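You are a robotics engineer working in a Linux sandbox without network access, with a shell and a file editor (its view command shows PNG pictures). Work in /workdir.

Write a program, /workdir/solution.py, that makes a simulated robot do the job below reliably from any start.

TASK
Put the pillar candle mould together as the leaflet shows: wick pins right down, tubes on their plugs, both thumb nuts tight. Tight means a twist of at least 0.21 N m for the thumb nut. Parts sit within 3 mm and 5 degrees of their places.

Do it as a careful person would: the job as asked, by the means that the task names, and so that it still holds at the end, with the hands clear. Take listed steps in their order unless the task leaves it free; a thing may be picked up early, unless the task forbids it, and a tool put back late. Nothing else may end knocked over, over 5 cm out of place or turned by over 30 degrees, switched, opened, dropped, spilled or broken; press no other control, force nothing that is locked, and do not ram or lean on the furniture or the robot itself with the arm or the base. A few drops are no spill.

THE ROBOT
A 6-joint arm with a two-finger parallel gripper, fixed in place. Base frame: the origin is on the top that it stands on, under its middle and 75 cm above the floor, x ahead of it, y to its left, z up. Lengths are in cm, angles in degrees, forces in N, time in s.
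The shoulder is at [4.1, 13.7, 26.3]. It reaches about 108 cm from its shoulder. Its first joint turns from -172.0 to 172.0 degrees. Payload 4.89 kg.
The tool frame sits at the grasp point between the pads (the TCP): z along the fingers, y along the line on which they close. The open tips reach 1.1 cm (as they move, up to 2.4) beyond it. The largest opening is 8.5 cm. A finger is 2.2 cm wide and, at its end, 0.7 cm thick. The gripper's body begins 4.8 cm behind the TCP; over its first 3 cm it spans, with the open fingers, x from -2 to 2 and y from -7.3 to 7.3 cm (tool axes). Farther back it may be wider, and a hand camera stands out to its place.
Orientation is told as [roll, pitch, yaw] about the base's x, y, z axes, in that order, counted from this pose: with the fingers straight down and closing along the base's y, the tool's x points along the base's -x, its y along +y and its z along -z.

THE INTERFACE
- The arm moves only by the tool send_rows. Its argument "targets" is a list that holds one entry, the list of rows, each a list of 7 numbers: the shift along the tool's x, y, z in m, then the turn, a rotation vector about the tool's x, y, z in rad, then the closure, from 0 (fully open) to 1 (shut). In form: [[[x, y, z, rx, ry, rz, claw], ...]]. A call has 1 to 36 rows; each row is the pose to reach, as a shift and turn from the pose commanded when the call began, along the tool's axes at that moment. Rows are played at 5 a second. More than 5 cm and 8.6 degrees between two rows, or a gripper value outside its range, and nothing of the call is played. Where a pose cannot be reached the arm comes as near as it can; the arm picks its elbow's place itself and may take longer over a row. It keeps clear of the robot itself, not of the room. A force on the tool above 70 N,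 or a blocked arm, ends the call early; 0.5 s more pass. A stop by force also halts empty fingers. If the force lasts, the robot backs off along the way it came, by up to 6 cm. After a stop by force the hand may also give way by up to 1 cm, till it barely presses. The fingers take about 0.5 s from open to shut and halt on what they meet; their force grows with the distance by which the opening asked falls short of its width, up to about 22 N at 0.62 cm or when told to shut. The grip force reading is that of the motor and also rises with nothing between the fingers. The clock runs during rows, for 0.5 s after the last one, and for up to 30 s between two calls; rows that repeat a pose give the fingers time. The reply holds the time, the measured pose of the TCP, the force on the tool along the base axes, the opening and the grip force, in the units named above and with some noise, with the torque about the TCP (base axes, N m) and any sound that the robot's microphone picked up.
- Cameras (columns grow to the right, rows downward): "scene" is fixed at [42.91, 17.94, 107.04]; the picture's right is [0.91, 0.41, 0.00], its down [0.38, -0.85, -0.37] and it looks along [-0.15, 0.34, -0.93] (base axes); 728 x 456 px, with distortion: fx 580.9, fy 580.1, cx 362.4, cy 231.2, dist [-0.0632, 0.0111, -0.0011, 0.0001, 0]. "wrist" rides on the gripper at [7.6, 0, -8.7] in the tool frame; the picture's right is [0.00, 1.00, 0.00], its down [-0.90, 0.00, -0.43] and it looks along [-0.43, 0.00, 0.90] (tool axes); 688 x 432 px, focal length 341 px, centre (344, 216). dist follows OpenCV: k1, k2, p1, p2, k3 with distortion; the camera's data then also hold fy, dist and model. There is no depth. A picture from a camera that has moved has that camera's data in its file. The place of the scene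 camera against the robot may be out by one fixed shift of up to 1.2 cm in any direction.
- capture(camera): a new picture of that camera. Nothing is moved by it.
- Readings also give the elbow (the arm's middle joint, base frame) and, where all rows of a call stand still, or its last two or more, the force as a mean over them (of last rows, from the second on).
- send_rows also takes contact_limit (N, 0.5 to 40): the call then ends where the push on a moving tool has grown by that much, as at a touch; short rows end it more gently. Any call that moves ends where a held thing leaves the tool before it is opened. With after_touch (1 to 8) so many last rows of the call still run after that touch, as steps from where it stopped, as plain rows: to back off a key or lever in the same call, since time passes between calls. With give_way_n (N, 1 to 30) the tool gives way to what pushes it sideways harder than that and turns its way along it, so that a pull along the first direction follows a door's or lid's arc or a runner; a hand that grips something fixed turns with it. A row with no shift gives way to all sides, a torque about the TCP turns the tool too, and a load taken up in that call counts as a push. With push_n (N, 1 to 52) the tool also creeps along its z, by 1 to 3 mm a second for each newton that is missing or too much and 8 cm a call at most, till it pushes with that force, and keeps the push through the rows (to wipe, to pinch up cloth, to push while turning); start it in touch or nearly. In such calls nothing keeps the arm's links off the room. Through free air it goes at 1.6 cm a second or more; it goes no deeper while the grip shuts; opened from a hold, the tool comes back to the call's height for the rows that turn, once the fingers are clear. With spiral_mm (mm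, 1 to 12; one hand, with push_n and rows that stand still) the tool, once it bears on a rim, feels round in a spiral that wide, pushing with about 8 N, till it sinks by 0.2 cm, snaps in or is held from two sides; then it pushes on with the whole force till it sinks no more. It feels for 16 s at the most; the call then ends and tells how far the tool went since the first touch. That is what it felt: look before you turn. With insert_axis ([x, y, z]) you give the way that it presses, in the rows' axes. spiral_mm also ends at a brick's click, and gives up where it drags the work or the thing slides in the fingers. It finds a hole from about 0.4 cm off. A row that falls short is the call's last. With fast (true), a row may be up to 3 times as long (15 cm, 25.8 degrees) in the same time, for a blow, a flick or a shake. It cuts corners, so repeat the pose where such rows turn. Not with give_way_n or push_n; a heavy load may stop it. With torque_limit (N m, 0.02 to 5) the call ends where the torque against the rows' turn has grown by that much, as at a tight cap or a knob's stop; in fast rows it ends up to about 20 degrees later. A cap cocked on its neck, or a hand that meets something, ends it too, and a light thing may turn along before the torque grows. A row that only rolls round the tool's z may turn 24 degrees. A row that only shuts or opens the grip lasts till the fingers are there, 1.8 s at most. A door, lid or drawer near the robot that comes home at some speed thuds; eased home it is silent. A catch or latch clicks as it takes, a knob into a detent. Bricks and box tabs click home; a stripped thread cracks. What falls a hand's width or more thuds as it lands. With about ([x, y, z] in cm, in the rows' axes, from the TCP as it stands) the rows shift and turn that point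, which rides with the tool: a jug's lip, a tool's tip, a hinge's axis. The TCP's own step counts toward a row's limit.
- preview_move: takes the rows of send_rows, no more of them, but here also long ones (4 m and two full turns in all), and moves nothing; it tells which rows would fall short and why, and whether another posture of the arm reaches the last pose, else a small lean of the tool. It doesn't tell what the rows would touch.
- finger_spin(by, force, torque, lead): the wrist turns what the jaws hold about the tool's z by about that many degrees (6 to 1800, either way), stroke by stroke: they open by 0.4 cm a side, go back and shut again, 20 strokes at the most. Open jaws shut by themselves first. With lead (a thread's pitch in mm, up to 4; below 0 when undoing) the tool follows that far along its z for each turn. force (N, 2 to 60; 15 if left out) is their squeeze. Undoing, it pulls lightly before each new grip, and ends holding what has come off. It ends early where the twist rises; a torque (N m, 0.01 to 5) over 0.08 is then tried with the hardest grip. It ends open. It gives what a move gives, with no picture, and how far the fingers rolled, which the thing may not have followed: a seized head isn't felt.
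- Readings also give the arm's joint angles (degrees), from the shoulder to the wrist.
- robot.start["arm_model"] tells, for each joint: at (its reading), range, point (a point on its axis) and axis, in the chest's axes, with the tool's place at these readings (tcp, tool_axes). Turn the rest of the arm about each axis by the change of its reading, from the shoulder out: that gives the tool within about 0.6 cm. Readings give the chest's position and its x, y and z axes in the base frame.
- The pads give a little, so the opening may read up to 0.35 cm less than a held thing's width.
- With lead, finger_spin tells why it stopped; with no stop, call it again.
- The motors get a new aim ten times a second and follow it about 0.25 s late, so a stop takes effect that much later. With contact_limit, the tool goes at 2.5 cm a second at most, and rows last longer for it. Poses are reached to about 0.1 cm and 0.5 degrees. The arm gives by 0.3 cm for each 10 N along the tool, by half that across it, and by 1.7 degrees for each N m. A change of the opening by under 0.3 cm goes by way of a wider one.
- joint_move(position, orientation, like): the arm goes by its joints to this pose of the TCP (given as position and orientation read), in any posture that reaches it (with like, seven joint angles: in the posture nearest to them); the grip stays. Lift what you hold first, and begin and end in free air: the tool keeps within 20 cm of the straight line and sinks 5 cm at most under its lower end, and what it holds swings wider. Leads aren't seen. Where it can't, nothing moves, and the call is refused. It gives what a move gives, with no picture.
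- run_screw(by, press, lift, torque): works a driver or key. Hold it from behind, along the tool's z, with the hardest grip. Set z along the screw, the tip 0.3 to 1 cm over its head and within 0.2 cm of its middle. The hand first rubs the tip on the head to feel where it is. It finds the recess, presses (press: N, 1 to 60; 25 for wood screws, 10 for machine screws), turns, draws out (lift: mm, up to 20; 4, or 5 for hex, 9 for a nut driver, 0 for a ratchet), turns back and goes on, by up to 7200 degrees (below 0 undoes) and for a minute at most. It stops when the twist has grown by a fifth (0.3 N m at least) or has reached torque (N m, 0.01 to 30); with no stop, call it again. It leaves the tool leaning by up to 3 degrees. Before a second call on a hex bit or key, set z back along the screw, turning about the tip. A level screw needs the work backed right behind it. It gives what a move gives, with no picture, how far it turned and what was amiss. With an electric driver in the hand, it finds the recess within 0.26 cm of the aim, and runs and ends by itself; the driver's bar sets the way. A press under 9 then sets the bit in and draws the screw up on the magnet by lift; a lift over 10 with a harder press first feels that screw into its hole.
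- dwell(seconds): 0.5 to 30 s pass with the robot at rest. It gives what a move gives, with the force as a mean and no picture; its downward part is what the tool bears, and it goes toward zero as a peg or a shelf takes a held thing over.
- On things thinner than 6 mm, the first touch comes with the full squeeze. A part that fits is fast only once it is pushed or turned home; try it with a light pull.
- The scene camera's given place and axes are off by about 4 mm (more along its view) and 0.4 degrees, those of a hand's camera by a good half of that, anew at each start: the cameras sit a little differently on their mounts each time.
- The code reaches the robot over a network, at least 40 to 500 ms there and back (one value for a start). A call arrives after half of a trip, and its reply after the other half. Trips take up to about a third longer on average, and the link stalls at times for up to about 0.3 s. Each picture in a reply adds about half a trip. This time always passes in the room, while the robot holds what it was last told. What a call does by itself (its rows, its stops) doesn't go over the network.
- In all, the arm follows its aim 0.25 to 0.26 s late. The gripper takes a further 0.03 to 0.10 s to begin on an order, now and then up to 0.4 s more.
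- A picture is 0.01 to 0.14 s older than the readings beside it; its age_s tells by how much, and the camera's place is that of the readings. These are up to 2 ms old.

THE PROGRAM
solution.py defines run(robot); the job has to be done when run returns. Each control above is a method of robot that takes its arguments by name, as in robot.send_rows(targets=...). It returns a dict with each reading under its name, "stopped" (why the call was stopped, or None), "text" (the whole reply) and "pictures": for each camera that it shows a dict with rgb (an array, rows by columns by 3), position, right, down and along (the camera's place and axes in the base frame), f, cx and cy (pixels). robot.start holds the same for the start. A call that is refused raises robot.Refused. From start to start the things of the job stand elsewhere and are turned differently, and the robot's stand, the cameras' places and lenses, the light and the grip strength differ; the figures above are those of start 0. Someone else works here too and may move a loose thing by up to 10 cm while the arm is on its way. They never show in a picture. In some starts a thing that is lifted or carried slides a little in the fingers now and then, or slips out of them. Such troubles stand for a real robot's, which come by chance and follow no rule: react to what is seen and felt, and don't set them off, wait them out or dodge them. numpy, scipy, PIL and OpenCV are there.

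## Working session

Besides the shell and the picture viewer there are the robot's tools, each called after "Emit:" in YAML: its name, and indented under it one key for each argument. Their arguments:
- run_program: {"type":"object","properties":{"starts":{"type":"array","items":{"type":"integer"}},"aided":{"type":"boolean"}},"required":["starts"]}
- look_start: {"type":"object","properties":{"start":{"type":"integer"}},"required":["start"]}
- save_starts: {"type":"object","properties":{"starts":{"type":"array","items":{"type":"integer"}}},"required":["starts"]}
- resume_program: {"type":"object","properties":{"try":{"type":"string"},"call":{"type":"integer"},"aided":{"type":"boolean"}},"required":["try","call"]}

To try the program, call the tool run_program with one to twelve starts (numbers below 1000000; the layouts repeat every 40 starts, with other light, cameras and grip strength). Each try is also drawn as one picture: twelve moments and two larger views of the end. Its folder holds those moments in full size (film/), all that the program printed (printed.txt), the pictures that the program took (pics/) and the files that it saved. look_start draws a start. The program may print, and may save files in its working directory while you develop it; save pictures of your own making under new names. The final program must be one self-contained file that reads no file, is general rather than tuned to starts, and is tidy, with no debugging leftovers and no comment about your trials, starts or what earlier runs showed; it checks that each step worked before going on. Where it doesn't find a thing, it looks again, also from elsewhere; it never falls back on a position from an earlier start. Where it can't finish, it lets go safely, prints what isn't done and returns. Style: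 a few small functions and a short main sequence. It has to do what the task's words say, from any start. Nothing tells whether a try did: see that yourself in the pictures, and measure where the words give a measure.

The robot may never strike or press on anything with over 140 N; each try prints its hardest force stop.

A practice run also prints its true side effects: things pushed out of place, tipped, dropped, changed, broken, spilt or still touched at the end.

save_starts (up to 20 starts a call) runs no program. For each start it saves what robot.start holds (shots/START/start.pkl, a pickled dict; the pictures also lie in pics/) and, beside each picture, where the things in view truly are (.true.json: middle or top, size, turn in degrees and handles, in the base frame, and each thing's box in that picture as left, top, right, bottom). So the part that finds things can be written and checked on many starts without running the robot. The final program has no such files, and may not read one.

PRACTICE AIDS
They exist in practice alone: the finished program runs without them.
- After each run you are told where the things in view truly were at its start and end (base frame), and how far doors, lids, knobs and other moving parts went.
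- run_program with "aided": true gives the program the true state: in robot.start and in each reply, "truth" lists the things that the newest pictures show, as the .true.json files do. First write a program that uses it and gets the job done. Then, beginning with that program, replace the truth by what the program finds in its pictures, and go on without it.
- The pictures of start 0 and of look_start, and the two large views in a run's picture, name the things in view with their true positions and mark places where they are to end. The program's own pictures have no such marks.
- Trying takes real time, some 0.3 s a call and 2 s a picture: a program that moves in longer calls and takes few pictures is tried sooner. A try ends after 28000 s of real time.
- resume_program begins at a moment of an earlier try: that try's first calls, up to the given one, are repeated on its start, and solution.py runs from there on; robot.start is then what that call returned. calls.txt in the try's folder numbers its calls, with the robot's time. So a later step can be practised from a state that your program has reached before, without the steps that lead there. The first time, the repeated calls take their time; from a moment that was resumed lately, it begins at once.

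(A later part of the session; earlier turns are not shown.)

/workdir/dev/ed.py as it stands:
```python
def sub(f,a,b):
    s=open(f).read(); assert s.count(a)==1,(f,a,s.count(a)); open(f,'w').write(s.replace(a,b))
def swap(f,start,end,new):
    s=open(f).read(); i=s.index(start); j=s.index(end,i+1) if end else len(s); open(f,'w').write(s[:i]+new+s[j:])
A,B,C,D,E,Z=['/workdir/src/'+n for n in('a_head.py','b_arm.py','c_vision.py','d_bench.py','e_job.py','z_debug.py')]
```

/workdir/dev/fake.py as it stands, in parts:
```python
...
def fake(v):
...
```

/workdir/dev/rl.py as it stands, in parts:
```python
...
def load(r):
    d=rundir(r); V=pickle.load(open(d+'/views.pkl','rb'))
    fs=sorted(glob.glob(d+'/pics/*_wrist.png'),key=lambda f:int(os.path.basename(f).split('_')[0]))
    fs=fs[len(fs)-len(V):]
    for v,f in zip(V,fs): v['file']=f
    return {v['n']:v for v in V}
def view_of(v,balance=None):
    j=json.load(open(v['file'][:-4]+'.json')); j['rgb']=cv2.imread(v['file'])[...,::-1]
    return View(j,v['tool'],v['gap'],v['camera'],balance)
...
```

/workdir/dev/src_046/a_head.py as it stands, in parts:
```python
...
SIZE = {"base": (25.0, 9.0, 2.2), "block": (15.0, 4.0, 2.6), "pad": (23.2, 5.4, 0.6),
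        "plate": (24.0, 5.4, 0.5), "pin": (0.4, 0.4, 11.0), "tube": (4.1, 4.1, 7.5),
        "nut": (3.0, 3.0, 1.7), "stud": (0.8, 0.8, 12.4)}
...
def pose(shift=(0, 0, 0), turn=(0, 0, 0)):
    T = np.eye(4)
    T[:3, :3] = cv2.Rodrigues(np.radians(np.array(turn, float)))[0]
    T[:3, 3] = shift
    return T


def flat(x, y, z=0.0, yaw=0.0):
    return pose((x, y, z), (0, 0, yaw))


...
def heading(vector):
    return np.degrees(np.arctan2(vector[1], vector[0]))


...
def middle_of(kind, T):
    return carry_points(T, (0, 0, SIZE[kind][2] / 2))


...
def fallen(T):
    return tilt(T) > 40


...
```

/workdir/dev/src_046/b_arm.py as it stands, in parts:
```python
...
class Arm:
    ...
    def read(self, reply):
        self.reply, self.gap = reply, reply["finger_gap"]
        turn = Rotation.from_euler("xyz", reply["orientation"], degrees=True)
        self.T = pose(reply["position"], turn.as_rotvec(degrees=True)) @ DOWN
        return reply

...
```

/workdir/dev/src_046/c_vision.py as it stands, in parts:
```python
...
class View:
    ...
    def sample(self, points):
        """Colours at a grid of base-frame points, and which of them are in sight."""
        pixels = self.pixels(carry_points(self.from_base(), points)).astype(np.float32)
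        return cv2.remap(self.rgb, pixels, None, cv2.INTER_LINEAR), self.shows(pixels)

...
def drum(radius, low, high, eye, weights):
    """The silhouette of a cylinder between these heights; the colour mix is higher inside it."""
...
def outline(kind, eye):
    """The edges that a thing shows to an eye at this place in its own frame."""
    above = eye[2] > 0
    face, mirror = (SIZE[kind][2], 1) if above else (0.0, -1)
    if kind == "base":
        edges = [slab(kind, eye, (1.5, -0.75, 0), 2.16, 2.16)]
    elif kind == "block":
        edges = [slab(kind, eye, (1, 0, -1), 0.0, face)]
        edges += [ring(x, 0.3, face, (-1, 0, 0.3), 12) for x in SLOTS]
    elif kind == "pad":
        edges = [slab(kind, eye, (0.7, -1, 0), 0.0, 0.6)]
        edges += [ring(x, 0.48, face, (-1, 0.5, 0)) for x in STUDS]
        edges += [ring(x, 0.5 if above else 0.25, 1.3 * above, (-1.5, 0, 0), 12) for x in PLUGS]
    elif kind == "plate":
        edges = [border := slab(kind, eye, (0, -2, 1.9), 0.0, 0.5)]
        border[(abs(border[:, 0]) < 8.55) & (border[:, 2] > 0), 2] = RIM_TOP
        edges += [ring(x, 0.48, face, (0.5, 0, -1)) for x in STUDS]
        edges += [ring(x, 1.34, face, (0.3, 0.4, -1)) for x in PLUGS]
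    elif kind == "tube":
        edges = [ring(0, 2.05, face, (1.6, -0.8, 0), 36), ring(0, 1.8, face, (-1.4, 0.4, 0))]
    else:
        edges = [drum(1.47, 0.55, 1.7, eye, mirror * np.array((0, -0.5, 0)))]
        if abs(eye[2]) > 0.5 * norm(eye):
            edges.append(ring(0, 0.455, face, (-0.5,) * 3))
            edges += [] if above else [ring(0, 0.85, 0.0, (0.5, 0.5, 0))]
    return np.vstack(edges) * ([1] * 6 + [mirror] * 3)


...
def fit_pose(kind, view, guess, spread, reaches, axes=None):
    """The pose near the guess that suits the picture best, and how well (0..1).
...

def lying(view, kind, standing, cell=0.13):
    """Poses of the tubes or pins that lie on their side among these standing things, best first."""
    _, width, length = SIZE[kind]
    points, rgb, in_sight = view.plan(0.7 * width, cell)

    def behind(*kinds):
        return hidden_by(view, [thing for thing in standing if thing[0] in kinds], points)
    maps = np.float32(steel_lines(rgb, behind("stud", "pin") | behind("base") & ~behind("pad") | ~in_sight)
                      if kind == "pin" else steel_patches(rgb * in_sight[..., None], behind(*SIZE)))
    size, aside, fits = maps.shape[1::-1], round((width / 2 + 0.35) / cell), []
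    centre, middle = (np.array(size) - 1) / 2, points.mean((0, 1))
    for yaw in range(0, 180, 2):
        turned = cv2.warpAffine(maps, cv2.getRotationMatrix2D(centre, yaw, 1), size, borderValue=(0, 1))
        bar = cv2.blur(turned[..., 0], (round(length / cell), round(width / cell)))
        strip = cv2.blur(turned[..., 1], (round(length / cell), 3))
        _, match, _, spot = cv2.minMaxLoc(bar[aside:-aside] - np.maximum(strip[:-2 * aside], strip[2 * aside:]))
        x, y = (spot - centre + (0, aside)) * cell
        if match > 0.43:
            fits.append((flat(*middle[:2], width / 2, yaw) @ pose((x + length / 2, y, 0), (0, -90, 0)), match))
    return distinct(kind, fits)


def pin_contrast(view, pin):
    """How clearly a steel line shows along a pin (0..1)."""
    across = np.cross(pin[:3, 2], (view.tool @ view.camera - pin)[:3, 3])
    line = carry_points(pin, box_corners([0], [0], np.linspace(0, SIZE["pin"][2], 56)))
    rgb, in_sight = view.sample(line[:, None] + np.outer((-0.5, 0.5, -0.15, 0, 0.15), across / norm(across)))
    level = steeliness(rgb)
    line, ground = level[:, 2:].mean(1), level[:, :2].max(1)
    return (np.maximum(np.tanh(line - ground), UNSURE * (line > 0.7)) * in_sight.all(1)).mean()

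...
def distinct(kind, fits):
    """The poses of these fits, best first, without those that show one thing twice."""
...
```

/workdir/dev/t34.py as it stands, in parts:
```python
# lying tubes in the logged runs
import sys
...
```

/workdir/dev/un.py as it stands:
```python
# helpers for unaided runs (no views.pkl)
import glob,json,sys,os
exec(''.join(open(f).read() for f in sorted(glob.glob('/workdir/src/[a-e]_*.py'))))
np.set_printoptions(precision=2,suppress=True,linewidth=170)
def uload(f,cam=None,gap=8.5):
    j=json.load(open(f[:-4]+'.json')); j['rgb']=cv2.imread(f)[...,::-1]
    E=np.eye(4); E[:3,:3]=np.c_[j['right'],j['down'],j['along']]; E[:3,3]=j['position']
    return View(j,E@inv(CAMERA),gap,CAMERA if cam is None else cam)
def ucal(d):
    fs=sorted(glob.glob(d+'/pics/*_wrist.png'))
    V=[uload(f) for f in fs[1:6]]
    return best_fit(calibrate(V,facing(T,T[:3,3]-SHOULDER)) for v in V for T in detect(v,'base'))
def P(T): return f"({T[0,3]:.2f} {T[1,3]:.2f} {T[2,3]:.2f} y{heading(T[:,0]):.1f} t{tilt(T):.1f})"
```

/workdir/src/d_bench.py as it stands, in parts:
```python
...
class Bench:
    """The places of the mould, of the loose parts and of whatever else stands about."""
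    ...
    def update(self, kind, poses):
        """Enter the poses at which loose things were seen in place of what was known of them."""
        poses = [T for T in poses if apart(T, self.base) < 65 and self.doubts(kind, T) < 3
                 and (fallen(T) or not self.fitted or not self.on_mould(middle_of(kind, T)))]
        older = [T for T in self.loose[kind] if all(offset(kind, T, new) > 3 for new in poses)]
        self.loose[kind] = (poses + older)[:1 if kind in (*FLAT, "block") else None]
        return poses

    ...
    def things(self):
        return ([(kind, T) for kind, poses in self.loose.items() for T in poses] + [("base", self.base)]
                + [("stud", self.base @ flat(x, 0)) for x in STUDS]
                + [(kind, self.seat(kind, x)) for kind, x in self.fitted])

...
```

View /workdir/runs/047_start117/film.png

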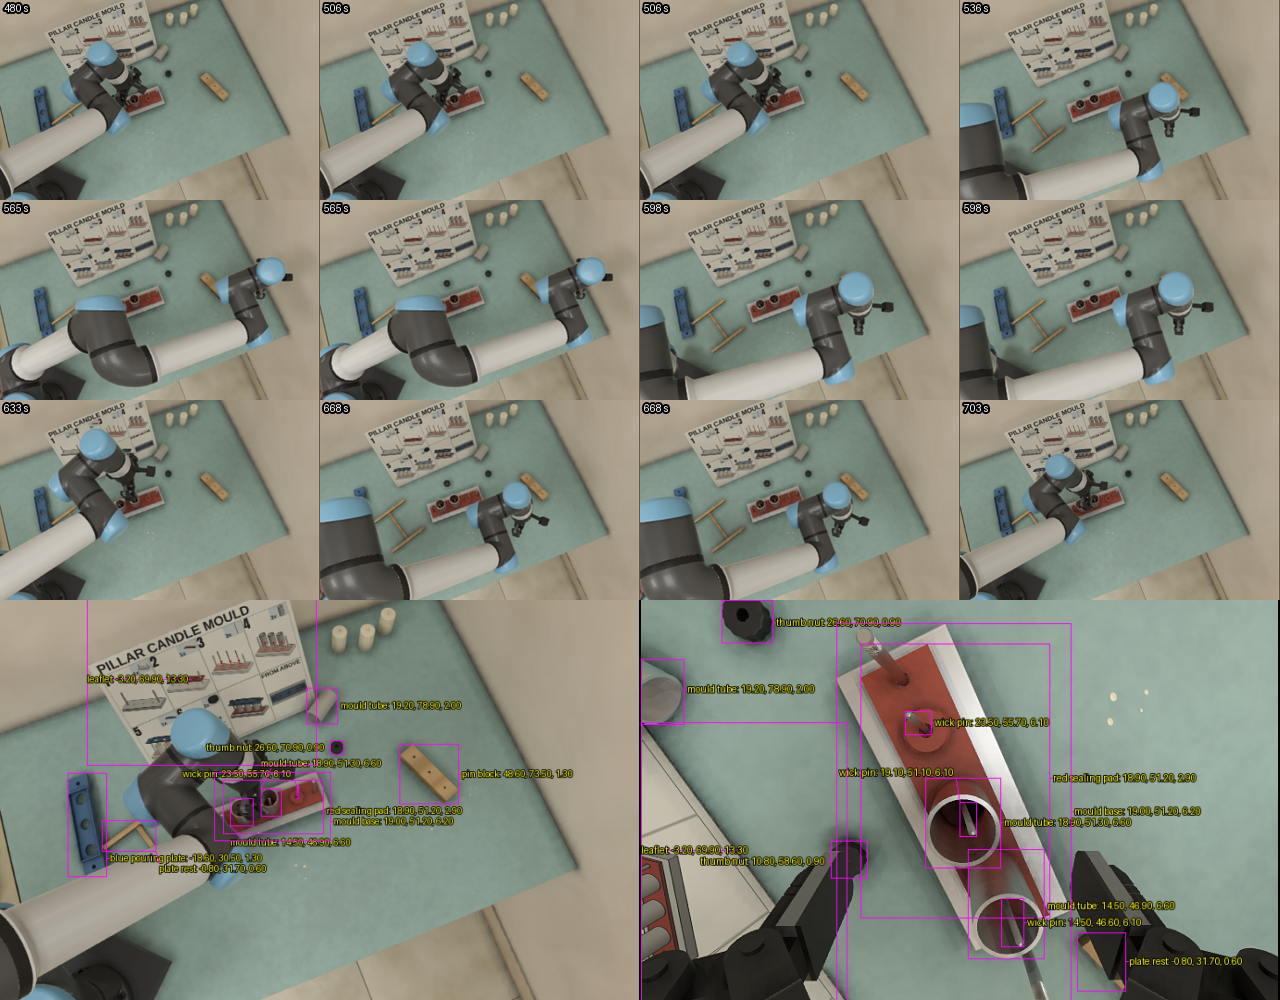

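```bash
cd /workdir && cat dev/t36.py dev/rl.py dev/mont.py; ls runs/047_start117/pics | head -8; ls dev
```

```text
import sys,random
exec(open('/workdir/dev/fake.py').read()); exec(open('/workdir/dev/un.py').read())

src=open('/workdir/src/c_vision.py').read(); src=src[src.index('def lying'):src.index('def pin_contrast')]
cases=pickle.load(open('/workdir/dev/lying_tubes.pkl','rb'))
cache={}
def get(r):
    if r not in cache: cache[r]=load(r)
    return cache[r]
neg=[(os.path.basename(d),n) for r in ('034','037','040') for d in sorted(glob.glob(f'/workdir/runs/{r}_*')) for n,v in get(os.path.basename(d)).items() if n>16 and v['gap']>8]
random.seed(1); neg=random.sample(neg,600)
d='/workdir/runs/044_start117'; cam,base,m=ucal(d)
class FA: T=np.eye(4)
b=Bench(FA()); b.base=base; b.fitted=STEPS[:6]; b.loose['nut']=[flat(10.8,58.6),flat(26.6,70.9)]; b.loose['block']=[flat(48.8,73.5,0,156)]
fs=[f for f in sorted(glob.glob(d+'/pics/*_wrist.png')) if int(os.path.basename(f)[:3])>=240]
for R in map(int,sys.argv[1:]):
    exec(src.replace('(rgb, hidden | ~in_sight)','(rgb * in_sight[..., None], hidden)').replace('return distinct(kind, fits)','global MM; MM={id(T):m for T,m in fits}; return distinct(kind, fits)').replace('0.55',str(R/100)))
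    print('R',R,[(os.path.basename(f)[:3],(middle_of('tube',T)[:2]-(19.2,78.9)).round(1).tolist(),round(heading(T[:,2]))%180,round(MM[id(T)],2)) for f in fs for T in lying(uload(f,cam),'tube',b.things())])
    hit=0; false=[]; err=[]
    for r,n in cases+neg:
        v=get(r)[n]; bb=Bench(FA()); bb.base=v['base']; bb.loose.update({k:x for k,x in v['loose'].items() if k in SIZE}); bb.fitted=v['fitted']
        for T in lying(view_of(v),'tube',[t for t in bb.things() if not fallen(t[1])]):
            e=min([norm((middle_of('tube',T)-t['centre'])[:2]) for t in v['truth'] if t['name']=='tube' and 60<t['tilt']<120],default=9)
            if e<2: hit+=1; err.append(e); v['by']=='find_again' and print('   close',r,n,round(e,2),round(MM[id(T)],2))
            else: false.append((r,n,middle_of('tube',T)[:2].round().tolist(),round(MM[id(T)],2)))
    print(' hit',hit,np.percentile(err,[50,90]),'false',len(false),false[:30],flush=True)
import pickle,glob,json,os,sys,re
exec(''.join(open(f).read() for f in sorted(glob.glob('/workdir/src/[a-y]_*.py'))))
np.set_printoptions(precision=2,suppress=True,linewidth=170)
def rundir(r): return glob.glob(f'/workdir/runs/{r}' if '_' in r else f'/workdir/runs/{r}_*')[0]
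def load(r):
    d=rundir(r); V=pickle.load(open(d+'/views.pkl','rb'))
    fs=sorted(glob.glob(d+'/pics/*_wrist.png'),key=lambda f:int(os.path.basename(f).split('_')[0]))
    fs=fs[len(fs)-len(V):]
    for v,f in zip(V,fs): v['file']=f
    return {v['n']:v for v in V}
def view_of(v,balance=None):
    j=json.load(open(v['file'][:-4]+'.json')); j['rgb']=cv2.imread(v['file'])[...,::-1]
    return View(j,v['tool'],v['gap'],v['camera'],balance)
def P(T): return f"({T[0,3]:.2f} {T[1,3]:.2f} {T[2,3]:.2f} y{heading(T[:,0]):.1f} t{tilt(T):.1f})"
def mont(ims,cols,out='/workdir/v.png'):
    ims=list(ims)
    while len(ims)%cols: ims.append(ims[0]*0)
    cv2.imwrite(out,np.vstack([np.hstack(ims[i:i+cols]) for i in range(0,len(ims),cols)]))
def pic(v,scale=1.0,box=None):
    im=cv2.imread(v['file'])
    if box: im=im[box[1]:box[3],box[0]:box[2]]
    im=cv2.resize(im,None,fx=scale,fy=scale,interpolation=cv2.INTER_AREA if scale<1 else cv2.INTER_CUBIC)
    cv2.putText(im,str(v['n']),(5,15),0,0.5,(0,0,255),1); return im
def overlay(v,things,scale=2.0,box=None,reach=2):
    im=cv2.resize(np.clip(v.rgb,0,255).astype('uint8')[...,::-1],None,fx=scale,fy=scale,interpolation=cv2.INTER_CUBIC)
    for k,T in things:
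        M=v.from_base()@T; px,nm,off,fd=find_edges(v,M,outline(k,inv(M)[:3,3]),reach)
        for p,o,f in zip(px,off,fd): cv2.circle(im,tuple(((p+0.5)*scale-0.5).round().astype(int).tolist()),1,(0,255,0) if f and abs(o)<1 else (0,0,255),-1)
    if box: im=im[int(box[1]*scale):int(box[3]*scale),int(box[0]*scale):int(box[2]*scale)]
    return np.ascontiguousarray(im)
if __name__=='__main__':
    # rl.py RUN cols scale [box=l,t,r,b] callnos...
    V=load(sys.argv[1]); a=sys.argv[4:]; box=None
    if a and ',' in a[0]: box=[int(x) for x in a.pop(0).split(',')]
    mont([pic(V[int(n)],float(sys.argv[3]),box) for n in a or V],int(sys.argv[2]))
import sys
from PIL import Image, ImageDraw
out=sys.argv[1]; items=[]
for a in sys.argv[2:]:
    r,ns=a.split(':'); items+=[(r,int(n)) for n in ns.split(',')]
W,H,C=310,195,5
M=Image.new('RGB',(W*C,H*-(-len(items)//C)))
for i,(r,n) in enumerate(items):
    im=Image.open(f'/workdir/runs/{r}/pics/{n:03d}_wrist.png').convert('RGB').resize((W,H),Image.LANCZOS); ImageDraw.Draw(im).text((4,4),f'{r[-2:]} {n}',fill='yellow')
    M.paste(im,(i%C*W,i//C*H))
M.save(out)
242_wrist.json
242_wrist.png
243_wrist.json
243_wrist.png
246_wrist.json
246_wrist.png
249_wrist.json
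249_wrist.png
ed.py
fake.py
g1.py
g2.py
g3.py
lib0.py
lib1.py
lying_tubes.pkl
lyviews.pkl
mont.py
pinprof.pkl
pinviews.pkl
plates.pkl
post.py
rl.py
slots.pkl
src_032
src_034
src_040
src_044
src_046
src_v1
src_v2
state.py
t1.py
t10.py
t11.py
t12.py
t13.py
t14.py
t15.py
t16.py
t17.py
t18.py
t19.py
t2.py
t20.py
t21.py
t22.py
t23.py
t24.py
t25.py
t26.py
t3.py
t30.py
t31.py
t32.py
t33.py
t34.py
t35.py
t36.py
t4.py
t5.py
t6.py
t7.py
t8.py
t9.py
un.py
vis0.py
x_117.py
x_drop.py
x_flip.py
x_mix.py
x_nutdrop.py
x_putback.py
x_spin.py
x_state.py
```

```bash
cd /workdir && python dev/rl.py 047 3 0.72 7 19 22 25 31 49 58 73 88 && cat > dev/t37.py <<'EOF'
exec(open('/workdir/dev/fake.py').read())
src=open('/workdir/src/c_vision.py').read(); src=src[src.index('def lying'):src.index('def pin_contrast')]
exec(src.replace('return distinct(kind, fits)','global MM; MM={id(T):m for T,m in fits}; return distinct(kind, fits)').replace('0.43','0.2'))
class FA: T=np.eye(4)
for r in ('046','047'):
  for n,v in load(r).items():
    bb=Bench(FA()); bb.base=v['base']; bb.loose.update({k:x for k,x in v['loose'].items() if k in SIZE}); bb.fitted=v['fitted']
    print(r,n,v['by'],[((middle_of('tube',T)[:2]-(19.2,78.9)).round(1).tolist(),round(heading(T[:,2]))%180,round(MM[id(T)],2)) for T in lying(view_of(v),'tube',[t for t in bb.things() if not fallen(t[1])])])
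EOF
python dev/t37.py | grep -v '\[\]$'
```

```text
046 10 look_at [([1.0, 4.3], 74, 0.43), ([-2.2, -0.9], 138, 0.29)]
046 16 find_again [([-3.4, 18.6], 104, 0.63), ([2.9, 20.9], 78, 0.48), ([-0.1, -0.0], 82, 0.47), ([1.5, 4.9], 66, 0.3), ([-5.5, 21.2], 144, 0.23)]
046 19 find_again [([-3.4, 19.2], 98, 0.6), ([-0.1, 0.1], 84, 0.49), ([2.3, 19.1], 74, 0.38), ([1.1, 4.5], 70, 0.35), ([0.8, -4.0], 116, 0.24)]
046 26 look_at [([1.3, 4.4], 62, 0.3), ([-0.3, 1.4], 70, 0.27), ([0.7, -4.8], 114, 0.23), ([2.7, 18.5], 86, 0.21)]
046 32 find_again [([-3.3, 19.2], 98, 0.6), ([-0.2, 0.1], 84, 0.51), ([1.2, 4.4], 66, 0.36), ([0.8, -3.4], 120, 0.23)]
046 39 look_at [([1.1, 4.3], 64, 0.33), ([-2.1, -0.6], 144, 0.23), ([0.8, -5.0], 114, 0.22)]
046 45 find_again [([-3.3, 19.4], 102, 0.62), ([-0.2, 0.1], 84, 0.58), ([1.0, 4.2], 68, 0.38), ([1.0, -3.4], 124, 0.22)]
046 52 look_at [([1.1, 4.2], 64, 0.34), ([-0.2, 0.4], 86, 0.24), ([0.4, -4.9], 108, 0.24), ([2.8, 18.4], 90, 0.21)]
046 58 find_again [([-0.2, 0.1], 84, 0.61), ([-3.2, 18.9], 100, 0.41), ([1.1, 4.5], 68, 0.37), ([0.4, -3.6], 110, 0.28)]
046 65 look_at [([0.1, 0.3], 82, 0.58), ([1.1, 4.2], 68, 0.39), ([0.1, -4.0], 102, 0.3), ([-3.0, 17.3], 112, 0.26)]
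046 71 find_again [([-0.2, 0.1], 82, 0.73), ([-3.3, 19.0], 100, 0.61), ([1.0, 3.6], 64, 0.39)]
046 81 look_at [([-0.1, 0.3], 84, 0.47), ([0.9, 4.2], 70, 0.39), ([-0.1, -4.1], 98, 0.32), ([-3.5, -0.1], 144, 0.24)]
046 93 find_again [([-0.4, 0.2], 82, 0.55), ([-0.1, -3.6], 100, 0.36), ([1.3, 4.8], 64, 0.3)]
046 111 look_at [([11.3, -37.5], 90, 0.83), ([10.0, -34.3], 126, 0.26)]
046 114 find_again [([11.4, -37.6], 90, 0.85)]
046 121 see_in_hand [([11.2, -32.7], 92, 0.45)]
046 149 see_in_hand [([2.3, -35.2], 52, 0.33)]
047 1 _dev [([1.1, -5.7], 120, 0.27)]
047 10 look_at [([0.8, 4.3], 78, 0.43), ([-2.3, -0.9], 136, 0.32), ([0.5, -5.0], 112, 0.27)]
047 13 look_at [([1.2, -5.7], 120, 0.27)]
047 22 look_at [([0.3, 2.4], 70, 0.44), ([-2.0, -1.2], 136, 0.31), ([0.8, -5.0], 116, 0.27)]
047 25 find_again [([-0.1, 0.2], 84, 0.34), ([1.3, 4.7], 64, 0.31), ([-0.4, -3.2], 96, 0.25)]
047 31 look_at [([1.2, 4.9], 66, 0.25), ([-0.1, 0.1], 84, 0.25), ([0.2, -5.1], 104, 0.23)]
047 43 look_at [([-1.7, -1.5], 138, 0.31), ([0.9, -5.8], 114, 0.26)]
047 46 look_at [([-20.1, -17.9], 32, 0.3)]
047 52 look_at [([1.0, 4.3], 74, 0.42), ([-2.0, -1.0], 138, 0.32), ([0.6, -5.2], 110, 0.26)]
047 58 look_at [([-0.1, 0.2], 82, 0.33), ([-0.3, -4.5], 90, 0.33), ([1.6, 4.9], 60, 0.25)]
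047 70 look_at [([0.8, 4.4], 80, 0.43), ([-2.0, -1.2], 138, 0.33), ([1.1, -5.1], 118, 0.26)]
047 73 find_again [([-0.4, -2.9], 90, 0.27), ([-1.6, 1.3], 32, 0.22), ([2.1, 4.7], 54, 0.21)]
047 82 look_at [([1.0, -5.9], 116, 0.28)]
047 88 look_at [([3.2, 20.4], 126, 0.28), ([1.7, 5.3], 62, 0.22)]
047 100 look_at [([0.5, -6.7], 100, 0.21)]
```

View /workdir/v.png

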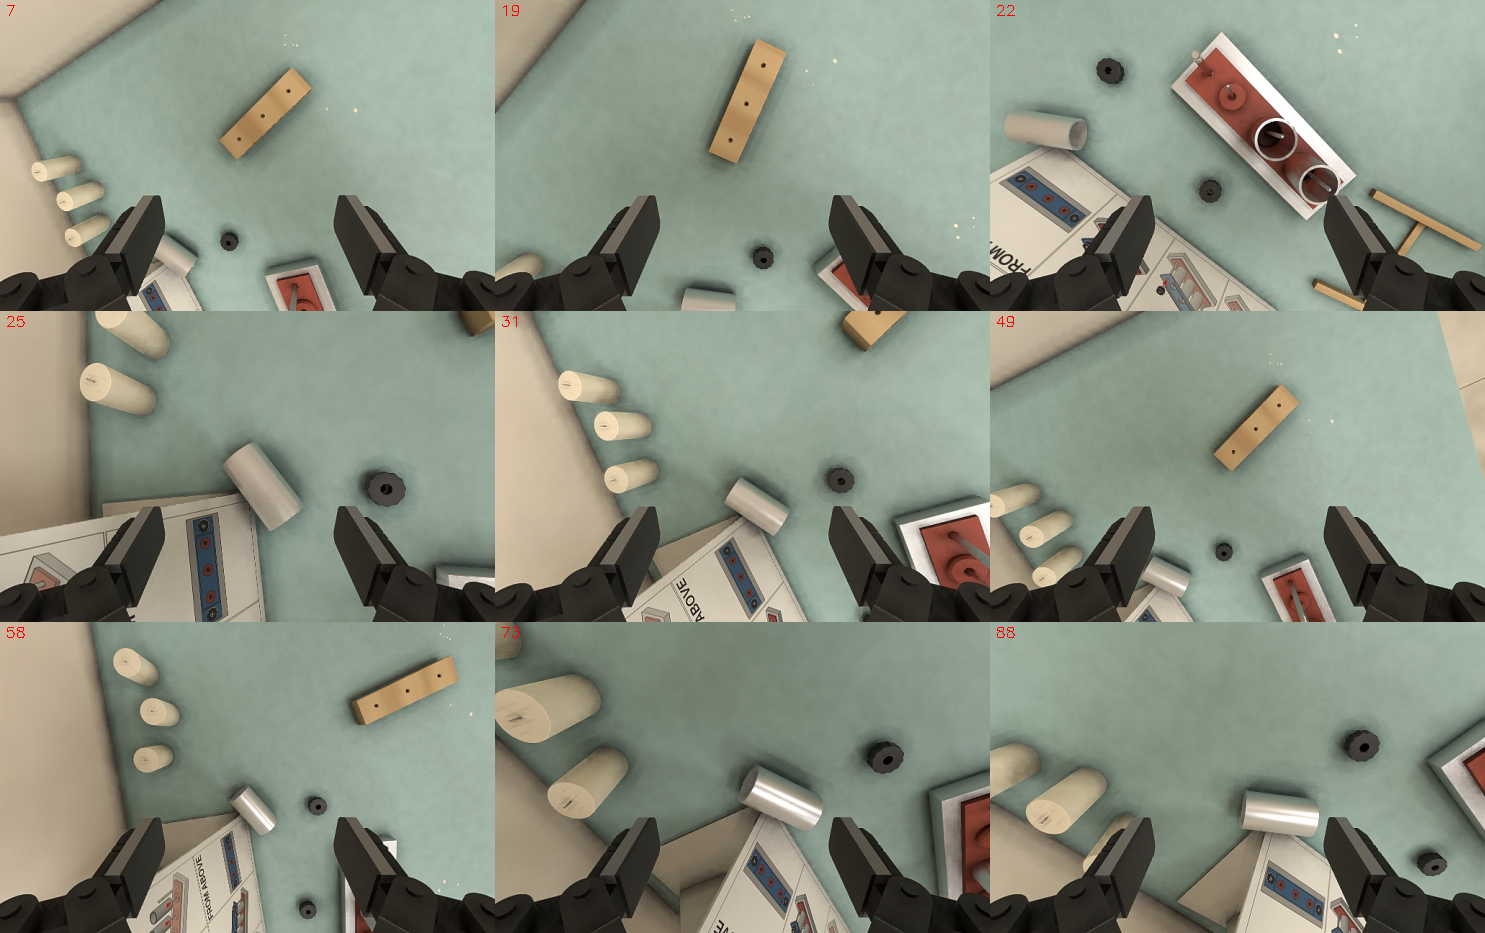

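```bash
cd /workdir && cat dev/fake.py dev/un.py | head -70; python - <<'EOF'
exec(open('dev/ed.py').read())
sub(C,'''    above = eye[2] > 0
    face, mirror''','''    if kind == "lying tube":
        return drum(2.05, 0.0, SIZE["tube"][2], eye, np.array((1.9, -1.5, 0)))
    above = eye[2] > 0
    face, mirror''')
sub(C,'''        _, match, _, spot = cv2.minMaxLoc(bar[aside:-aside] - np.maximum(strip[:-2 * aside], strip[2 * aside:]))
''','''        beside = (np.max if kind == "pin" else np.mean)([strip[:-2 * aside], strip[2 * aside:]], axis=0)
        _, match, _, spot = cv2.minMaxLoc(bar[aside:-aside] - beside)
''')
EOF
cat > dev/t38.py <<'EOF'
import sys,random
exec(open('/workdir/dev/fake.py').read())
src=open('/workdir/src/c_vision.py').read(); src=src[src.index('def lying('):src.index('def pin_contrast')]
exec(src.replace('return distinct(kind, fits)','global MM; MM={id(T):m for T,m in fits}; return distinct(kind, fits)'))
class FA: T=np.eye(4)
cases=pickle.load(open('/workdir/dev/lying_tubes.pkl','rb'))
cache={}
def get(r):
    if r not in cache: cache[r]=load(r)
    return cache[r]
cases+=[(r,n) for r in ('046_start117','047_start117') for n,v in get(r).items() if v['gap']>8]
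neg=[(os.path.basename(d),n) for r in ('034','037','040') for d in sorted(glob.glob(f'/workdir/runs/{r}_*')) for n,v in get(os.path.basename(d)).items() if n>16 and v['gap']>8]
random.seed(1); neg=random.sample(neg,int(sys.argv[1]))
for r,n in cases+neg:
    v=get(r)[n]; bb=Bench(FA()); bb.base=v['base']; bb.loose.update({k:x for k,x in v['loose'].items() if k in SIZE}); bb.fitted=v['fitted']
    view=view_of(v); out=[]
    for T in lying(view,'tube',[t for t in bb.things() if not fallen(t[1])]):
        F,m=fit_pose('lying tube',view,T,(1,1,0,0,0,15),(12,7,4,2.5,2),flat(*middle_of('tube',T)))
        e=[min([norm((middle_of('tube',X)-t['centre'])[:2]) for t in v['truth'] if t['name']=='tube' and 60<t['tilt']<120],default=9) for X in (T,F)]
        out.append(f"{'HIT' if e[1]<1.2 else 'no'} c{MM[id(T)]:.2f} m{m:.2f} e{e[0]:.1f}>{e[1]:.2f}")
    if out: print(r[:3],r[9:],n,v['by'][:4],' | '.join(out))
EOF
python dev/t38.py 0
```

```text
exec(open('/workdir/dev/rl.py').read().split("if __name__")[0])
import time
def fake(v):
    class FA: 
        T=v['tool']; gap=8.5
        def can_follow(s,st): return True
        route=Arm.route
    b=Bench(FA()); b.base=v['base']; b.loose.update(v['loose']); b.fitted=v['fitted']; b.view=view_of(v); b.wooden,b.green=[np.unpackbits(v.get(k,v['bare']))[:b.green.size].reshape(b.green.shape)>0 for k in('bare','green')]
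    if not v.get('wood'): b.wooden&=~b.green
    return b
# helpers for unaided runs (no views.pkl)
import glob,json,sys,os
exec(''.join(open(f).read() for f in sorted(glob.glob('/workdir/src/[a-e]_*.py'))))
np.set_printoptions(precision=2,suppress=True,linewidth=170)
def uload(f,cam=None,gap=8.5):
    j=json.load(open(f[:-4]+'.json')); j['rgb']=cv2.imread(f)[...,::-1]
    E=np.eye(4); E[:3,:3]=np.c_[j['right'],j['down'],j['along']]; E[:3,3]=j['position']
    return View(j,E@inv(CAMERA),gap,CAMERA if cam is None else cam)
def ucal(d):
    fs=sorted(glob.glob(d+'/pics/*_wrist.png'))
    V=[uload(f) for f in fs[1:6]]
    return best_fit(calibrate(V,facing(T,T[:3,3]-SHOULDER)) for v in V for T in detect(v,'base'))
def P(T): return f"({T[0,3]:.2f} {T[1,3]:.2f} {T[2,3]:.2f} y{heading(T[:,0]):.1f} t{tilt(T):.1f})"
017 0 157 look no c0.47 m0.30 e35.7>36.11
017 0 166 look HIT c0.80 m0.72 e0.4>0.24
017 0 173 look HIT c0.86 m0.79 e0.1>0.03
017 0 175 look no c0.46 m0.77 e19.2>19.92
017 0 177 look HIT c0.61 m0.40 e1.3>0.79
017 0 179 look no c0.45 m0.28 e40.4>41.22
017 0 183 look no c0.49 m0.32 e51.7>51.10 | no c0.49 m0.39 e53.0>52.56
017 0 185 look no c0.47 m0.41 e27.1>28.14 | no c0.46 m0.28 e20.4>20.65
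017 0 189 look no c0.47 m0.31 e21.5>21.86 | no c0.46 m0.32 e24.3>25.13 | no c0.46 m0.39 e19.3>19.78
017 0 193 look HIT c0.76 m0.84 e0.3>0.06 | no c0.48 m0.44 e37.5>39.00 | no c0.48 m0.31 e36.6>37.98 | no c0.47 m0.46 e40.3>41.72
017 0 195 look HIT c0.79 m0.64 e0.8>0.16
017 0 197 look no c0.46 m0.28 e40.6>41.90
017 0 199 look HIT c0.84 m0.62 e0.1>0.15
017 0 203 look no c0.49 m0.36 e51.4>50.93
017 0 205 look HIT c0.73 m0.73 e0.9>0.13
017 0 209 look HIT c0.77 m0.65 e0.9>0.12
017 0 213 look HIT c0.76 m0.77 e0.4>0.03 | no c0.48 m0.00 e36.9>36.89 | no c0.48 m0.47 e36.9>38.38 | no c0.47 m0.48 e37.7>39.21
017 0 215 look HIT c0.81 m0.65 e0.9>0.14
017 0 217 look no c0.44 m0.29 e40.7>41.89
017 0 219 look HIT c0.84 m0.67 e0.1>0.15
017 0 223 look no c0.49 m0.38 e51.2>50.91
017 0 225 look HIT c0.76 m0.68 e0.9>0.14
017 0 229 look HIT c0.75 m0.65 e1.0>0.14
017 0 233 look HIT c0.75 m0.78 e0.3>0.05 | no c0.48 m0.40 e37.0>38.47 | no c0.45 m0.49 e40.5>41.88
017 0 235 look HIT c0.79 m0.68 e0.9>0.15
017 0 237 look no c0.46 m0.28 e40.6>41.94
017 0 239 look HIT c0.84 m0.68 e0.1>0.15
017 0 243 look no c0.48 m0.33 e51.9>51.85
017 0 245 look HIT c0.76 m0.73 e1.0>0.16
017 0 249 look HIT c0.75 m0.70 e1.0>0.12
017 20 154 look HIT c0.64 m0.92 e0.5>0.10 | no c0.44 m0.54 e19.6>21.00
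017 20 160 find HIT c0.83 m0.45 e0.8>0.14 | no c0.49 m0.39 e20.4>21.12
017 20 178 look HIT c0.53 m0.67 e1.5>0.23 | no c0.48 m0.11 e20.7>23.12
017 20 181 find HIT c0.66 m0.36 e0.8>0.07 | no c0.49 m0.31 e21.5>22.07
017 20 183 look no c0.48 m0.34 e50.3>49.83 | no c0.48 m0.42 e45.7>45.55
017 20 185 look HIT c0.84 m0.69 e0.3>0.03
017 20 187 look no c0.48 m0.38 e20.7>21.29 | no c0.48 m0.31 e24.1>24.15
017 20 189 look no c0.45 m0.36 e46.0>46.51 | no c0.44 m0.45 e40.2>40.87
017 20 191 look HIT c0.78 m0.38 e0.6>0.33 | no c0.49 m0.64 e21.2>21.82 | no c0.49 m0.21 e37.2>38.49
017 20 195 look no c0.45 m0.32 e40.6>40.66 | no c0.44 m0.44 e48.0>48.18
017 20 197 look no c0.49 m0.18 e23.0>24.24 | no c0.48 m0.45 e20.2>21.10
017 20 201 look no c0.48 m0.51 e21.2>22.03 | no c0.48 m0.12 e23.2>23.43
017 20 203 look no c0.48 m0.42 e45.7>45.52 | no c0.47 m0.30 e50.3>49.54
017 20 205 look HIT c0.84 m0.69 e0.3>0.02
017 20 207 look no c0.49 m0.30 e22.3>22.85 | no c0.46 m0.35 e20.5>21.30
017 20 209 look no c0.45 m0.36 e45.7>46.45 | no c0.44 m0.48 e40.2>40.90
017 20 211 look no c0.79 m0.26 e0.7>1.78 | no c0.48 m0.66 e22.8>23.14 | no c0.48 m0.59 e20.8>21.19 | no c0.47 m0.24 e37.5>35.75
017 20 213 look no c0.44 m0.31 e57.8>58.45
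017 20 215 look no c0.45 m0.36 e40.6>40.00 | no c0.44 m0.39 e34.3>34.99 | no c0.44 m0.44 e48.0>48.25
017 20 217 look no c0.49 m0.28 e23.7>24.26 | no c0.48 m0.48 e20.4>21.16
017 20 221 look no c0.49 m0.17 e21.3>21.67
017 20 223 look no c0.48 m0.44 e51.0>51.49 | no c0.47 m0.41 e45.7>45.59 | no c0.47 m0.35 e49.3>48.56
017 20 225 look HIT c0.81 m0.68 e0.3>0.01
017 20 227 look no c0.48 m0.31 e23.6>23.80 | no c0.48 m0.38 e20.5>21.28
017 20 229 look no c0.45 m0.36 e46.0>46.46 | no c0.45 m0.50 e40.2>40.89
017 20 231 look HIT c0.77 m0.38 e0.6>0.33 | no c0.50 m0.38 e37.3>34.58
017 20 233 look no c0.46 m0.30 e57.7>58.59
017 20 235 look no c0.45 m0.38 e40.7>40.98 | no c0.44 m0.41 e34.6>35.03 | no c0.44 m0.44 e47.8>48.21
017 20 237 look no c0.48 m0.30 e23.1>23.88 | no c0.48 m0.32 e20.2>21.28
017 20 241 look no c0.49 m0.20 e21.9>23.49
017 20 243 look no c0.48 m0.42 e45.7>45.57 | no c0.48 m0.32 e50.4>49.80
017 20 245 look HIT c0.83 m0.42 e0.3>0.69
017 20 247 look no c0.49 m0.43 e21.8>22.08 | no c0.48 m0.30 e23.9>24.41
017 20 249 look no c0.44 m0.36 e45.6>46.37
017 20 251 look HIT c0.77 m0.36 e0.6>0.31 | no c0.48 m0.65 e21.0>21.84 | no c0.47 m0.31 e37.0>34.38
017 20 253 look no c0.44 m0.30 e57.7>57.98
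017 20 255 look no c0.47 m0.39 e34.3>34.98 | no c0.45 m0.44 e48.0>48.23 | no c0.43 m0.38 e39.1>39.27
017 20 257 look no c0.49 m0.45 e20.4>21.10 | no c0.48 m0.28 e23.2>24.01
017 20 261 look no c0.48 m0.15 e23.1>23.99
017 20 263 look no c0.48 m0.35 e49.8>48.96 | no c0.48 m0.42 e45.7>45.56
017 20 265 look HIT c0.84 m0.36 e0.4>0.77
017 20 267 look no c0.48 m0.28 e23.2>23.41 | no c0.48 m0.45 e21.1>22.05
017 20 269 look no c0.44 m0.36 e45.6>46.41
017 20 271 look HIT c0.77 m0.38 e0.6>0.30 | no c0.49 m0.22 e37.3>39.05 | no c0.48 m0.64 e21.2>21.85
017 20 273 look no c0.44 m0.31 e57.7>58.33
017 20 275 look no c0.46 m0.36 e40.6>40.96 | no c0.44 m0.46 e47.9>48.20 | no c0.43 m0.39 e34.4>35.35
017 20 277 look no c0.48 m0.30 e20.4>21.26 | no c0.48 m0.28 e23.7>24.01
017 20 281 look no c0.49 m0.51 e21.0>22.07 | no c0.48 m0.31 e22.9>23.38
017 20 283 look no c0.48 m0.33 e50.4>49.75 | no c0.48 m0.39 e48.3>48.52
017 20 285 look HIT c0.83 m0.43 e0.2>0.77
017 20 287 look no c0.49 m0.41 e20.9>22.19 | no c0.46 m0.28 e23.8>24.08
017 20 289 look no c0.44 m0.35 e45.7>46.38
017 20 291 look HIT c0.79 m0.42 e0.6>0.32 | no c0.48 m0.68 e21.6>21.88 | no c0.48 m0.68 e23.3>23.16 | no c0.44 m0.31 e36.9>34.50
017 20 293 look no c0.44 m0.31 e57.8>58.41
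017 20 295 look no c0.46 m0.41 e34.0>34.14 | no c0.44 m0.45 e47.9>48.22 | no c0.43 m0.38 e39.2>39.23
017 20 297 look no c0.49 m0.45 e21.1>22.07 | no c0.48 m0.31 e22.9>23.96
017 20 301 look no c0.49 m0.12 e22.5>24.12
018 11 271 look HIT c0.73 m0.81 e0.4>0.04
018 11 274 find HIT c0.75 m0.40 e0.4>0.37
018 11 276 look no c0.51 m0.28 e38.5>38.77 | no c0.48 m0.34 e58.5>57.67 | no c0.46 m0.42 e55.9>55.13
018 11 278 look HIT c0.83 m0.77 e0.4>0.08 | no c0.46 m0.00 e48.3>48.26
018 11 280 look no c0.48 m0.41 e37.8>38.07 | no c0.48 m0.36 e36.7>36.43 | no c0.48 m0.58 e31.3>31.54
018 11 282 look HIT c0.79 m0.62 e0.3>0.02
018 11 284 look no c0.44 m0.39 e33.0>33.23
018 11 289 look HIT c0.84 m0.68 e0.8>0.25
018 11 291 look no c0.46 m0.50 e52.7>52.31 | no c0.43 m0.41 e43.3>43.74
018 11 293 look no c0.47 m0.34 e42.5>43.89 | no c0.46 m0.28 e43.1>44.48
018 11 295 look no c0.47 m0.38 e37.7>38.02
018 11 297 look HIT c0.78 m0.73 e0.2>0.04
018 11 299 look no c0.44 m0.38 e33.8>33.28
018 11 304 look HIT c0.84 m0.72 e0.8>0.25
018 11 306 look no c0.46 m0.40 e43.4>43.39 | no c0.46 m0.47 e52.7>52.27
018 11 308 look no c0.47 m0.27 e43.2>44.49
018 11 310 look no c0.48 m0.39 e44.3>44.33 | no c0.47 m0.41 e37.8>38.02
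018 11 312 look HIT c0.79 m0.61 e0.3>0.02
018 11 314 look no c0.43 m0.39 e33.1>33.31
018 11 319 look HIT c0.84 m0.70 e0.8>0.20
018 11 321 look no c0.46 m0.43 e43.4>43.27 | no c0.46 m0.50 e52.7>52.26
018 11 323 look no c0.47 m0.30 e42.5>43.89
018 11 325 look no c0.47 m0.41 e37.9>38.08
018 11 327 look HIT c0.79 m0.65 e0.4>0.02
018 11 329 look no c0.45 m0.38 e33.1>33.29
018 11 334 look HIT c0.84 m0.73 e0.8>0.30
018 11 336 look no c0.47 m0.49 e52.7>52.25 | no c0.46 m0.39 e43.5>43.72
018 11 338 look no c0.48 m0.30 e42.5>43.89 | no c0.47 m0.28 e43.1>44.58
018 11 340 look no c0.47 m0.39 e44.3>44.34 | no c0.46 m0.41 e40.9>41.18 | no c0.45 m0.36 e37.7>38.08
018 11 342 look HIT c0.78 m0.65 e0.4>0.03
018 11 344 look no c0.44 m0.38 e33.1>33.25
018 11 349 look HIT c0.83 m0.72 e0.7>0.23
022 22 6 look HIT c0.81 m0.76 e0.2>0.07 | no c0.49 m0.28 e19.5>19.94 | no c0.46 m0.35 e31.1>30.64
022 22 9 find HIT c0.86 m0.72 e0.2>0.02
022 22 32 look no c0.50 m0.35 e24.8>25.51
022 22 59 look no c0.50 m0.32 e22.9>23.44
022 22 62 find HIT c0.71 m0.67 e0.3>0.05
029 22 183 look HIT c0.80 m0.86 e0.2>0.04 | no c0.49 m0.26 e27.0>23.75
029 22 186 look HIT c0.87 m0.88 e0.1>0.04
029 22 208 look no c0.49 m0.33 e30.4>31.09
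029 22 211 find HIT c0.84 m0.75 e0.2>0.05
029 22 223 look HIT c0.87 m0.78 e0.1>0.03 | no c0.49 m0.41 e28.0>29.57
029 22 226 find HIT c0.84 m0.67 e0.0>0.04
033 7 162 look HIT c0.85 m0.62 e0.3>0.11 | no c0.49 m0.34 e30.2>31.20 | no c0.48 m0.33 e24.7>25.05
033 7 165 look HIT c0.75 m0.80 e0.2>0.08 | no c0.49 m0.45 e27.9>28.72 | no c0.48 m0.32 e23.5>24.46 | no c0.48 m0.51 e21.6>22.43 | no c0.44 m0.31 e25.5>26.32
033 7 168 look no c0.47 m0.11 e42.8>43.68
033 7 171 find no c0.50 m0.06 e22.9>27.27 | no c0.44 m0.16 e21.2>22.08
033 7 188 look no c0.47 m0.20 e43.0>44.03
033 7 191 find HIT c0.72 m0.68 e0.4>0.08
040 57 182 look HIT c0.77 m0.55 e0.2>0.07
040 57 185 look no c0.49 m0.09 e37.3>37.86
040 57 207 look no c0.49 m0.36 e39.2>39.85 | no c0.49 m0.38 e36.5>36.67
040 57 210 find HIT c0.84 m0.53 e0.2>0.02
046 117 4 look no c0.46 m0.32 e29.5>29.63 | no c0.43 m0.28 e41.0>41.61
046 117 7 look no c0.48 m0.31 e40.5>41.46 | no c0.47 m0.30 e40.3>41.40
046 117 10 look HIT c0.63 m0.89 e0.9>0.12 | no c0.46 m0.39 e8.5>7.85 | no c0.46 m0.39 e11.5>10.33 | no c0.45 m0.43 e12.2>11.79
046 117 16 find HIT c0.68 m0.95 e0.1>0.07 | no c0.64 m0.36 e18.9>17.99 | no c0.52 m0.39 e21.6>21.55 | no c0.46 m0.00 e24.8>24.78
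046 117 19 find HIT c0.70 m0.99 e0.1>0.07 | no c0.61 m0.15 e19.5>19.78
046 117 26 look HIT c0.51 m0.53 e0.2>1.16 | no c0.47 m0.34 e18.4>18.67 | no c0.45 m0.28 e11.7>11.94
046 117 29 look no c0.44 m0.44 e33.1>32.91
046 117 32 find HIT c0.70 m0.90 e0.0>0.13 | no c0.61 m0.39 e19.5>19.71
046 117 39 look HIT c0.52 m0.76 e0.8>0.07 | no c0.47 m0.34 e19.2>19.80 | no c0.45 m0.32 e11.0>10.79 | no c0.44 m0.49 e15.4>16.03
046 117 42 look no c0.45 m0.43 e33.0>32.88
046 117 45 find HIT c0.74 m0.90 e0.1>0.13 | no c0.63 m0.38 e19.6>19.71
046 117 52 look HIT c0.53 m0.82 e0.2>0.07 | no c0.46 m0.35 e19.6>19.71 | no c0.46 m0.38 e10.7>10.53
046 117 55 look no c0.45 m0.52 e35.8>36.17
046 117 58 find HIT c0.76 m0.89 e0.0>0.10
046 117 65 look HIT c0.73 m0.72 e0.2>0.09 | no c0.47 m0.27 e7.3>8.40 | no c0.45 m0.34 e11.1>11.69
046 117 68 look no c0.44 m0.35 e32.8>33.45
046 117 71 find HIT c0.82 m0.86 e0.1>0.11 | no c0.62 m0.38 e19.6>19.70
046 117 81 look HIT c0.66 m0.47 e0.2>0.70 | no c0.47 m0.30 e10.8>11.07 | no c0.45 m0.32 e18.0>18.74 | no c0.44 m0.07 e28.5>26.98
046 117 84 look no c0.44 m0.33 e33.4>34.37
046 117 87 find no c0.47 m0.32 e35.6>35.62 | no c0.44 m0.30 e32.2>32.41
046 117 90 find no c0.47 m0.00 e40.7>40.71 | no c0.46 m0.30 e24.2>24.55
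046 117 93 find HIT c0.71 m0.97 e0.2>0.08
046 117 111 look HIT c0.83 m0.73 e0.2>0.14
046 117 114 find HIT c0.85 m0.86 e0.1>0.10
046 117 132 look no c0.44 m0.45 e9.0>9.00
046 117 158 look no c0.45 m0.13 e9.0>9.00
047 117 4 look no c0.46 m0.31 e29.5>29.64 | no c0.44 m0.22 e42.3>41.95 | no c0.44 m0.43 e37.8>38.37
047 117 7 look no c0.48 m0.33 e40.7>41.70 | no c0.48 m0.31 e40.3>41.35 | no c0.47 m0.30 e40.8>41.95
047 117 10 look HIT c0.63 m0.81 e0.9>0.20 | no c0.46 m0.42 e12.7>12.16 | no c0.46 m0.32 e8.4>7.88 | no c0.46 m0.38 e11.6>10.45
047 117 16 look no c0.46 m0.42 e41.0>40.85
047 117 19 look no c0.48 m0.00 e41.9>41.85
047 117 22 look HIT c0.63 m0.58 e1.2>0.27 | no c0.45 m0.43 e8.2>7.72
047 117 25 find HIT c0.62 m0.75 e0.2>0.10 | no c0.47 m0.59 e8.9>8.91 | no c0.45 m0.00 e22.3>22.32
047 117 28 look no c0.48 m0.44 e58.5>59.04
047 117 31 look HIT c0.54 m0.79 e0.1>0.11 | no c0.46 m0.30 e8.6>9.47 | no c0.46 m0.30 e27.8>29.69
047 117 34 look no c0.48 m0.31 e63.3>63.95
047 117 37 look no c0.49 m0.46 e31.0>31.75 | no c0.48 m0.35 e45.5>45.94 | no c0.47 m0.31 e47.4>47.25 | no c0.46 m0.30 e57.1>57.89 | no c0.46 m0.30 e62.0>62.52
047 117 40 look no c0.48 m0.29 e53.4>53.81 | no c0.48 m0.14 e42.3>42.38 | no c0.47 m0.18 e42.2>42.39
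047 117 43 look HIT c0.55 m0.40 e0.3>0.39 | no c0.47 m0.32 e8.6>7.78 | no c0.45 m0.31 e12.9>12.97
047 117 46 look no c0.47 m0.36 e27.8>27.99 | no c0.46 m0.39 e43.5>43.51
047 117 49 look no c0.48 m0.32 e40.9>41.69 | no c0.48 m0.32 e40.8>41.58 | no c0.46 m0.47 e58.8>59.95
047 117 52 look HIT c0.61 m0.80 e0.8>0.14 | no c0.46 m0.38 e8.5>7.87 | no c0.46 m0.36 e11.6>10.55 | no c0.45 m0.30 e12.7>12.72
047 117 55 look no c0.47 m0.32 e58.8>59.08
047 117 58 look HIT c0.58 m0.93 e0.2>0.07
047 117 61 look no c0.47 m0.45 e58.3>59.90
047 117 64 look no c0.51 m0.43 e28.7>29.40 | no c0.48 m0.41 e49.3>49.34 | no c0.45 m0.32 e46.5>46.82
047 117 67 look no c0.48 m0.28 e58.3>58.51 | no c0.48 m0.32 e43.0>43.27 | no c0.47 m0.19 e44.9>45.18 | no c0.47 m0.17 e41.5>41.85 | no c0.45 m0.30 e64.5>65.18
047 117 70 look HIT c0.62 m0.82 e0.9>0.21 | no c0.47 m0.53 e9.4>9.17
047 117 73 find HIT c0.49 m0.73 e0.6>0.11 | no c0.46 m0.59 e11.2>10.78 | no c0.46 m0.59 e7.6>7.72
047 117 76 look no c0.49 m0.32 e41.9>41.36 | no c0.46 m0.47 e39.4>38.74
047 117 82 look no c0.47 m0.20 e9.4>9.09
047 117 88 look HIT c0.47 m0.65 e0.1>0.11
047 117 94 look no c0.48 m0.34 e46.3>46.49 | no c0.44 m0.44 e34.1>33.62
047 117 97 look no c0.48 m0.30 e46.8>47.03 | no c0.47 m0.11 e43.1>43.48 | no c0.45 m0.30 e48.8>49.08 | no c0.43 m0.04 e41.3>40.48
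047 117 100 look no c0.47 m0.33 e14.0>14.39
```

```bash
cd /workdir && python - <<'EOF'
exec(open('dev/ed.py').read())
sub(C,'''            fits.append((flat(*middle[:2], width / 2, yaw) @ pose((x + length / 2, y, 0), (0, -90, 0)), match))
    return distinct(kind, fits)
''','''            fits.append((flat(*middle[:2], width / 2, yaw) @ pose((x + length / 2, y, 0), (0, -90, 0)), match))
    return distinct(kind, fits if kind == "pin" else tube_shaped(view, fits))


def tube_shaped(view, fits):
    """Those finds by colour that also have enough of the silhouette of a lying tube."""
    for guess, by_colour in fits:
        axes = flat(*middle_of("tube", guess))
        T, by_shape = fit_pose("lying tube", view, guess, (1, 1, 0, 0, 0, 15), (12, 7, 4, 2.5, 2), axes)
        if (match := (3 * by_colour + by_shape) / 4) > 0.58:
            yield T if by_shape > 0.6 else guess, match
''')
EOF
cat > dev/t38.py <<'EOF'
import sys,random
exec(open('/workdir/dev/fake.py').read())
_d=distinct
def distinct(kind,fits):
    global MM; fits=list(fits); MM={id(T):m for T,m in fits}; return _d(kind,fits)
class FA: T=np.eye(4)
cases=pickle.load(open('/workdir/dev/lying_tubes.pkl','rb'))
cache={}
def get(r):
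    if r not in cache: cache[r]=load(r)
    return cache[r]
cases+=[(r,n) for r in ('046_start117','047_start117') for n,v in get(r).items() if v['gap']>8]
neg=[(os.path.basename(d),n) for r in ('034','037','040') for d in sorted(glob.glob(f'/workdir/runs/{r}_*')) for n,v in get(os.path.basename(d)).items() if n>16 and v['gap']>8]
random.seed(1); neg=random.sample(neg,int(sys.argv[1]))
err=[];false=[];close=[];h47=[];tt=[]
for r,n in cases+neg:
    v=get(r)[n]; bb=Bench(FA()); bb.base=v['base']; bb.loose.update({k:x for k,x in v['loose'].items() if k in SIZE}); bb.fitted=v['fitted']
    view=view_of(v); t0=time.process_time(); L=lying(view,'tube',[t for t in bb.things() if not fallen(t[1])]); tt.append(time.process_time()-t0)
    for T in L:
        e=min([norm((middle_of('tube',T)-t['centre'])[:2]) for t in v['truth'] if t['name']=='tube' and 60<t['tilt']<120],default=9)
        if e<2:
            err.append(e)
            if v['by']=='find_again': close.append(f"{r[:3]}/{n}:e{e:.2f},m{MM[id(T)]:.2f}")
            if r[:3]=='047': h47.append(n)
        else: false.append(f"{r}/{n}:{middle_of('tube',T)[:2].round()} m{MM[id(T)]:.2f}")
print('hits',len(err),np.percentile(err,[50,90,100]),'047',h47,'time',np.percentile(tt,[50,100]));print(*close);print('false',len(false),*false[:40])
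EOF
python dev/t38.py 400
```

```text
hits 80 [0.12 0.55 1.24] 047 [10, 22, 25, 31, 52, 58, 70] time [0.38 1.05]
017/160:e0.80,m0.73 017/181:e0.77,m0.58 018/274:e0.39,m0.66 022/9:e0.02,m0.83 022/62:e0.05,m0.70 029/211:e0.05,m0.82 029/226:e0.04,m0.80 033/191:e0.08,m0.71 040/210:e0.24,m0.77 046/16:e0.07,m0.74 046/19:e0.07,m0.77 046/32:e0.13,m0.75 046/45:e0.13,m0.78 046/58:e0.10,m0.79 046/71:e0.11,m0.83 046/93:e0.08,m0.77 046/114:e0.10,m0.85 047/25:e0.10,m0.65 040/210:e0.24,m0.77
false 0
```

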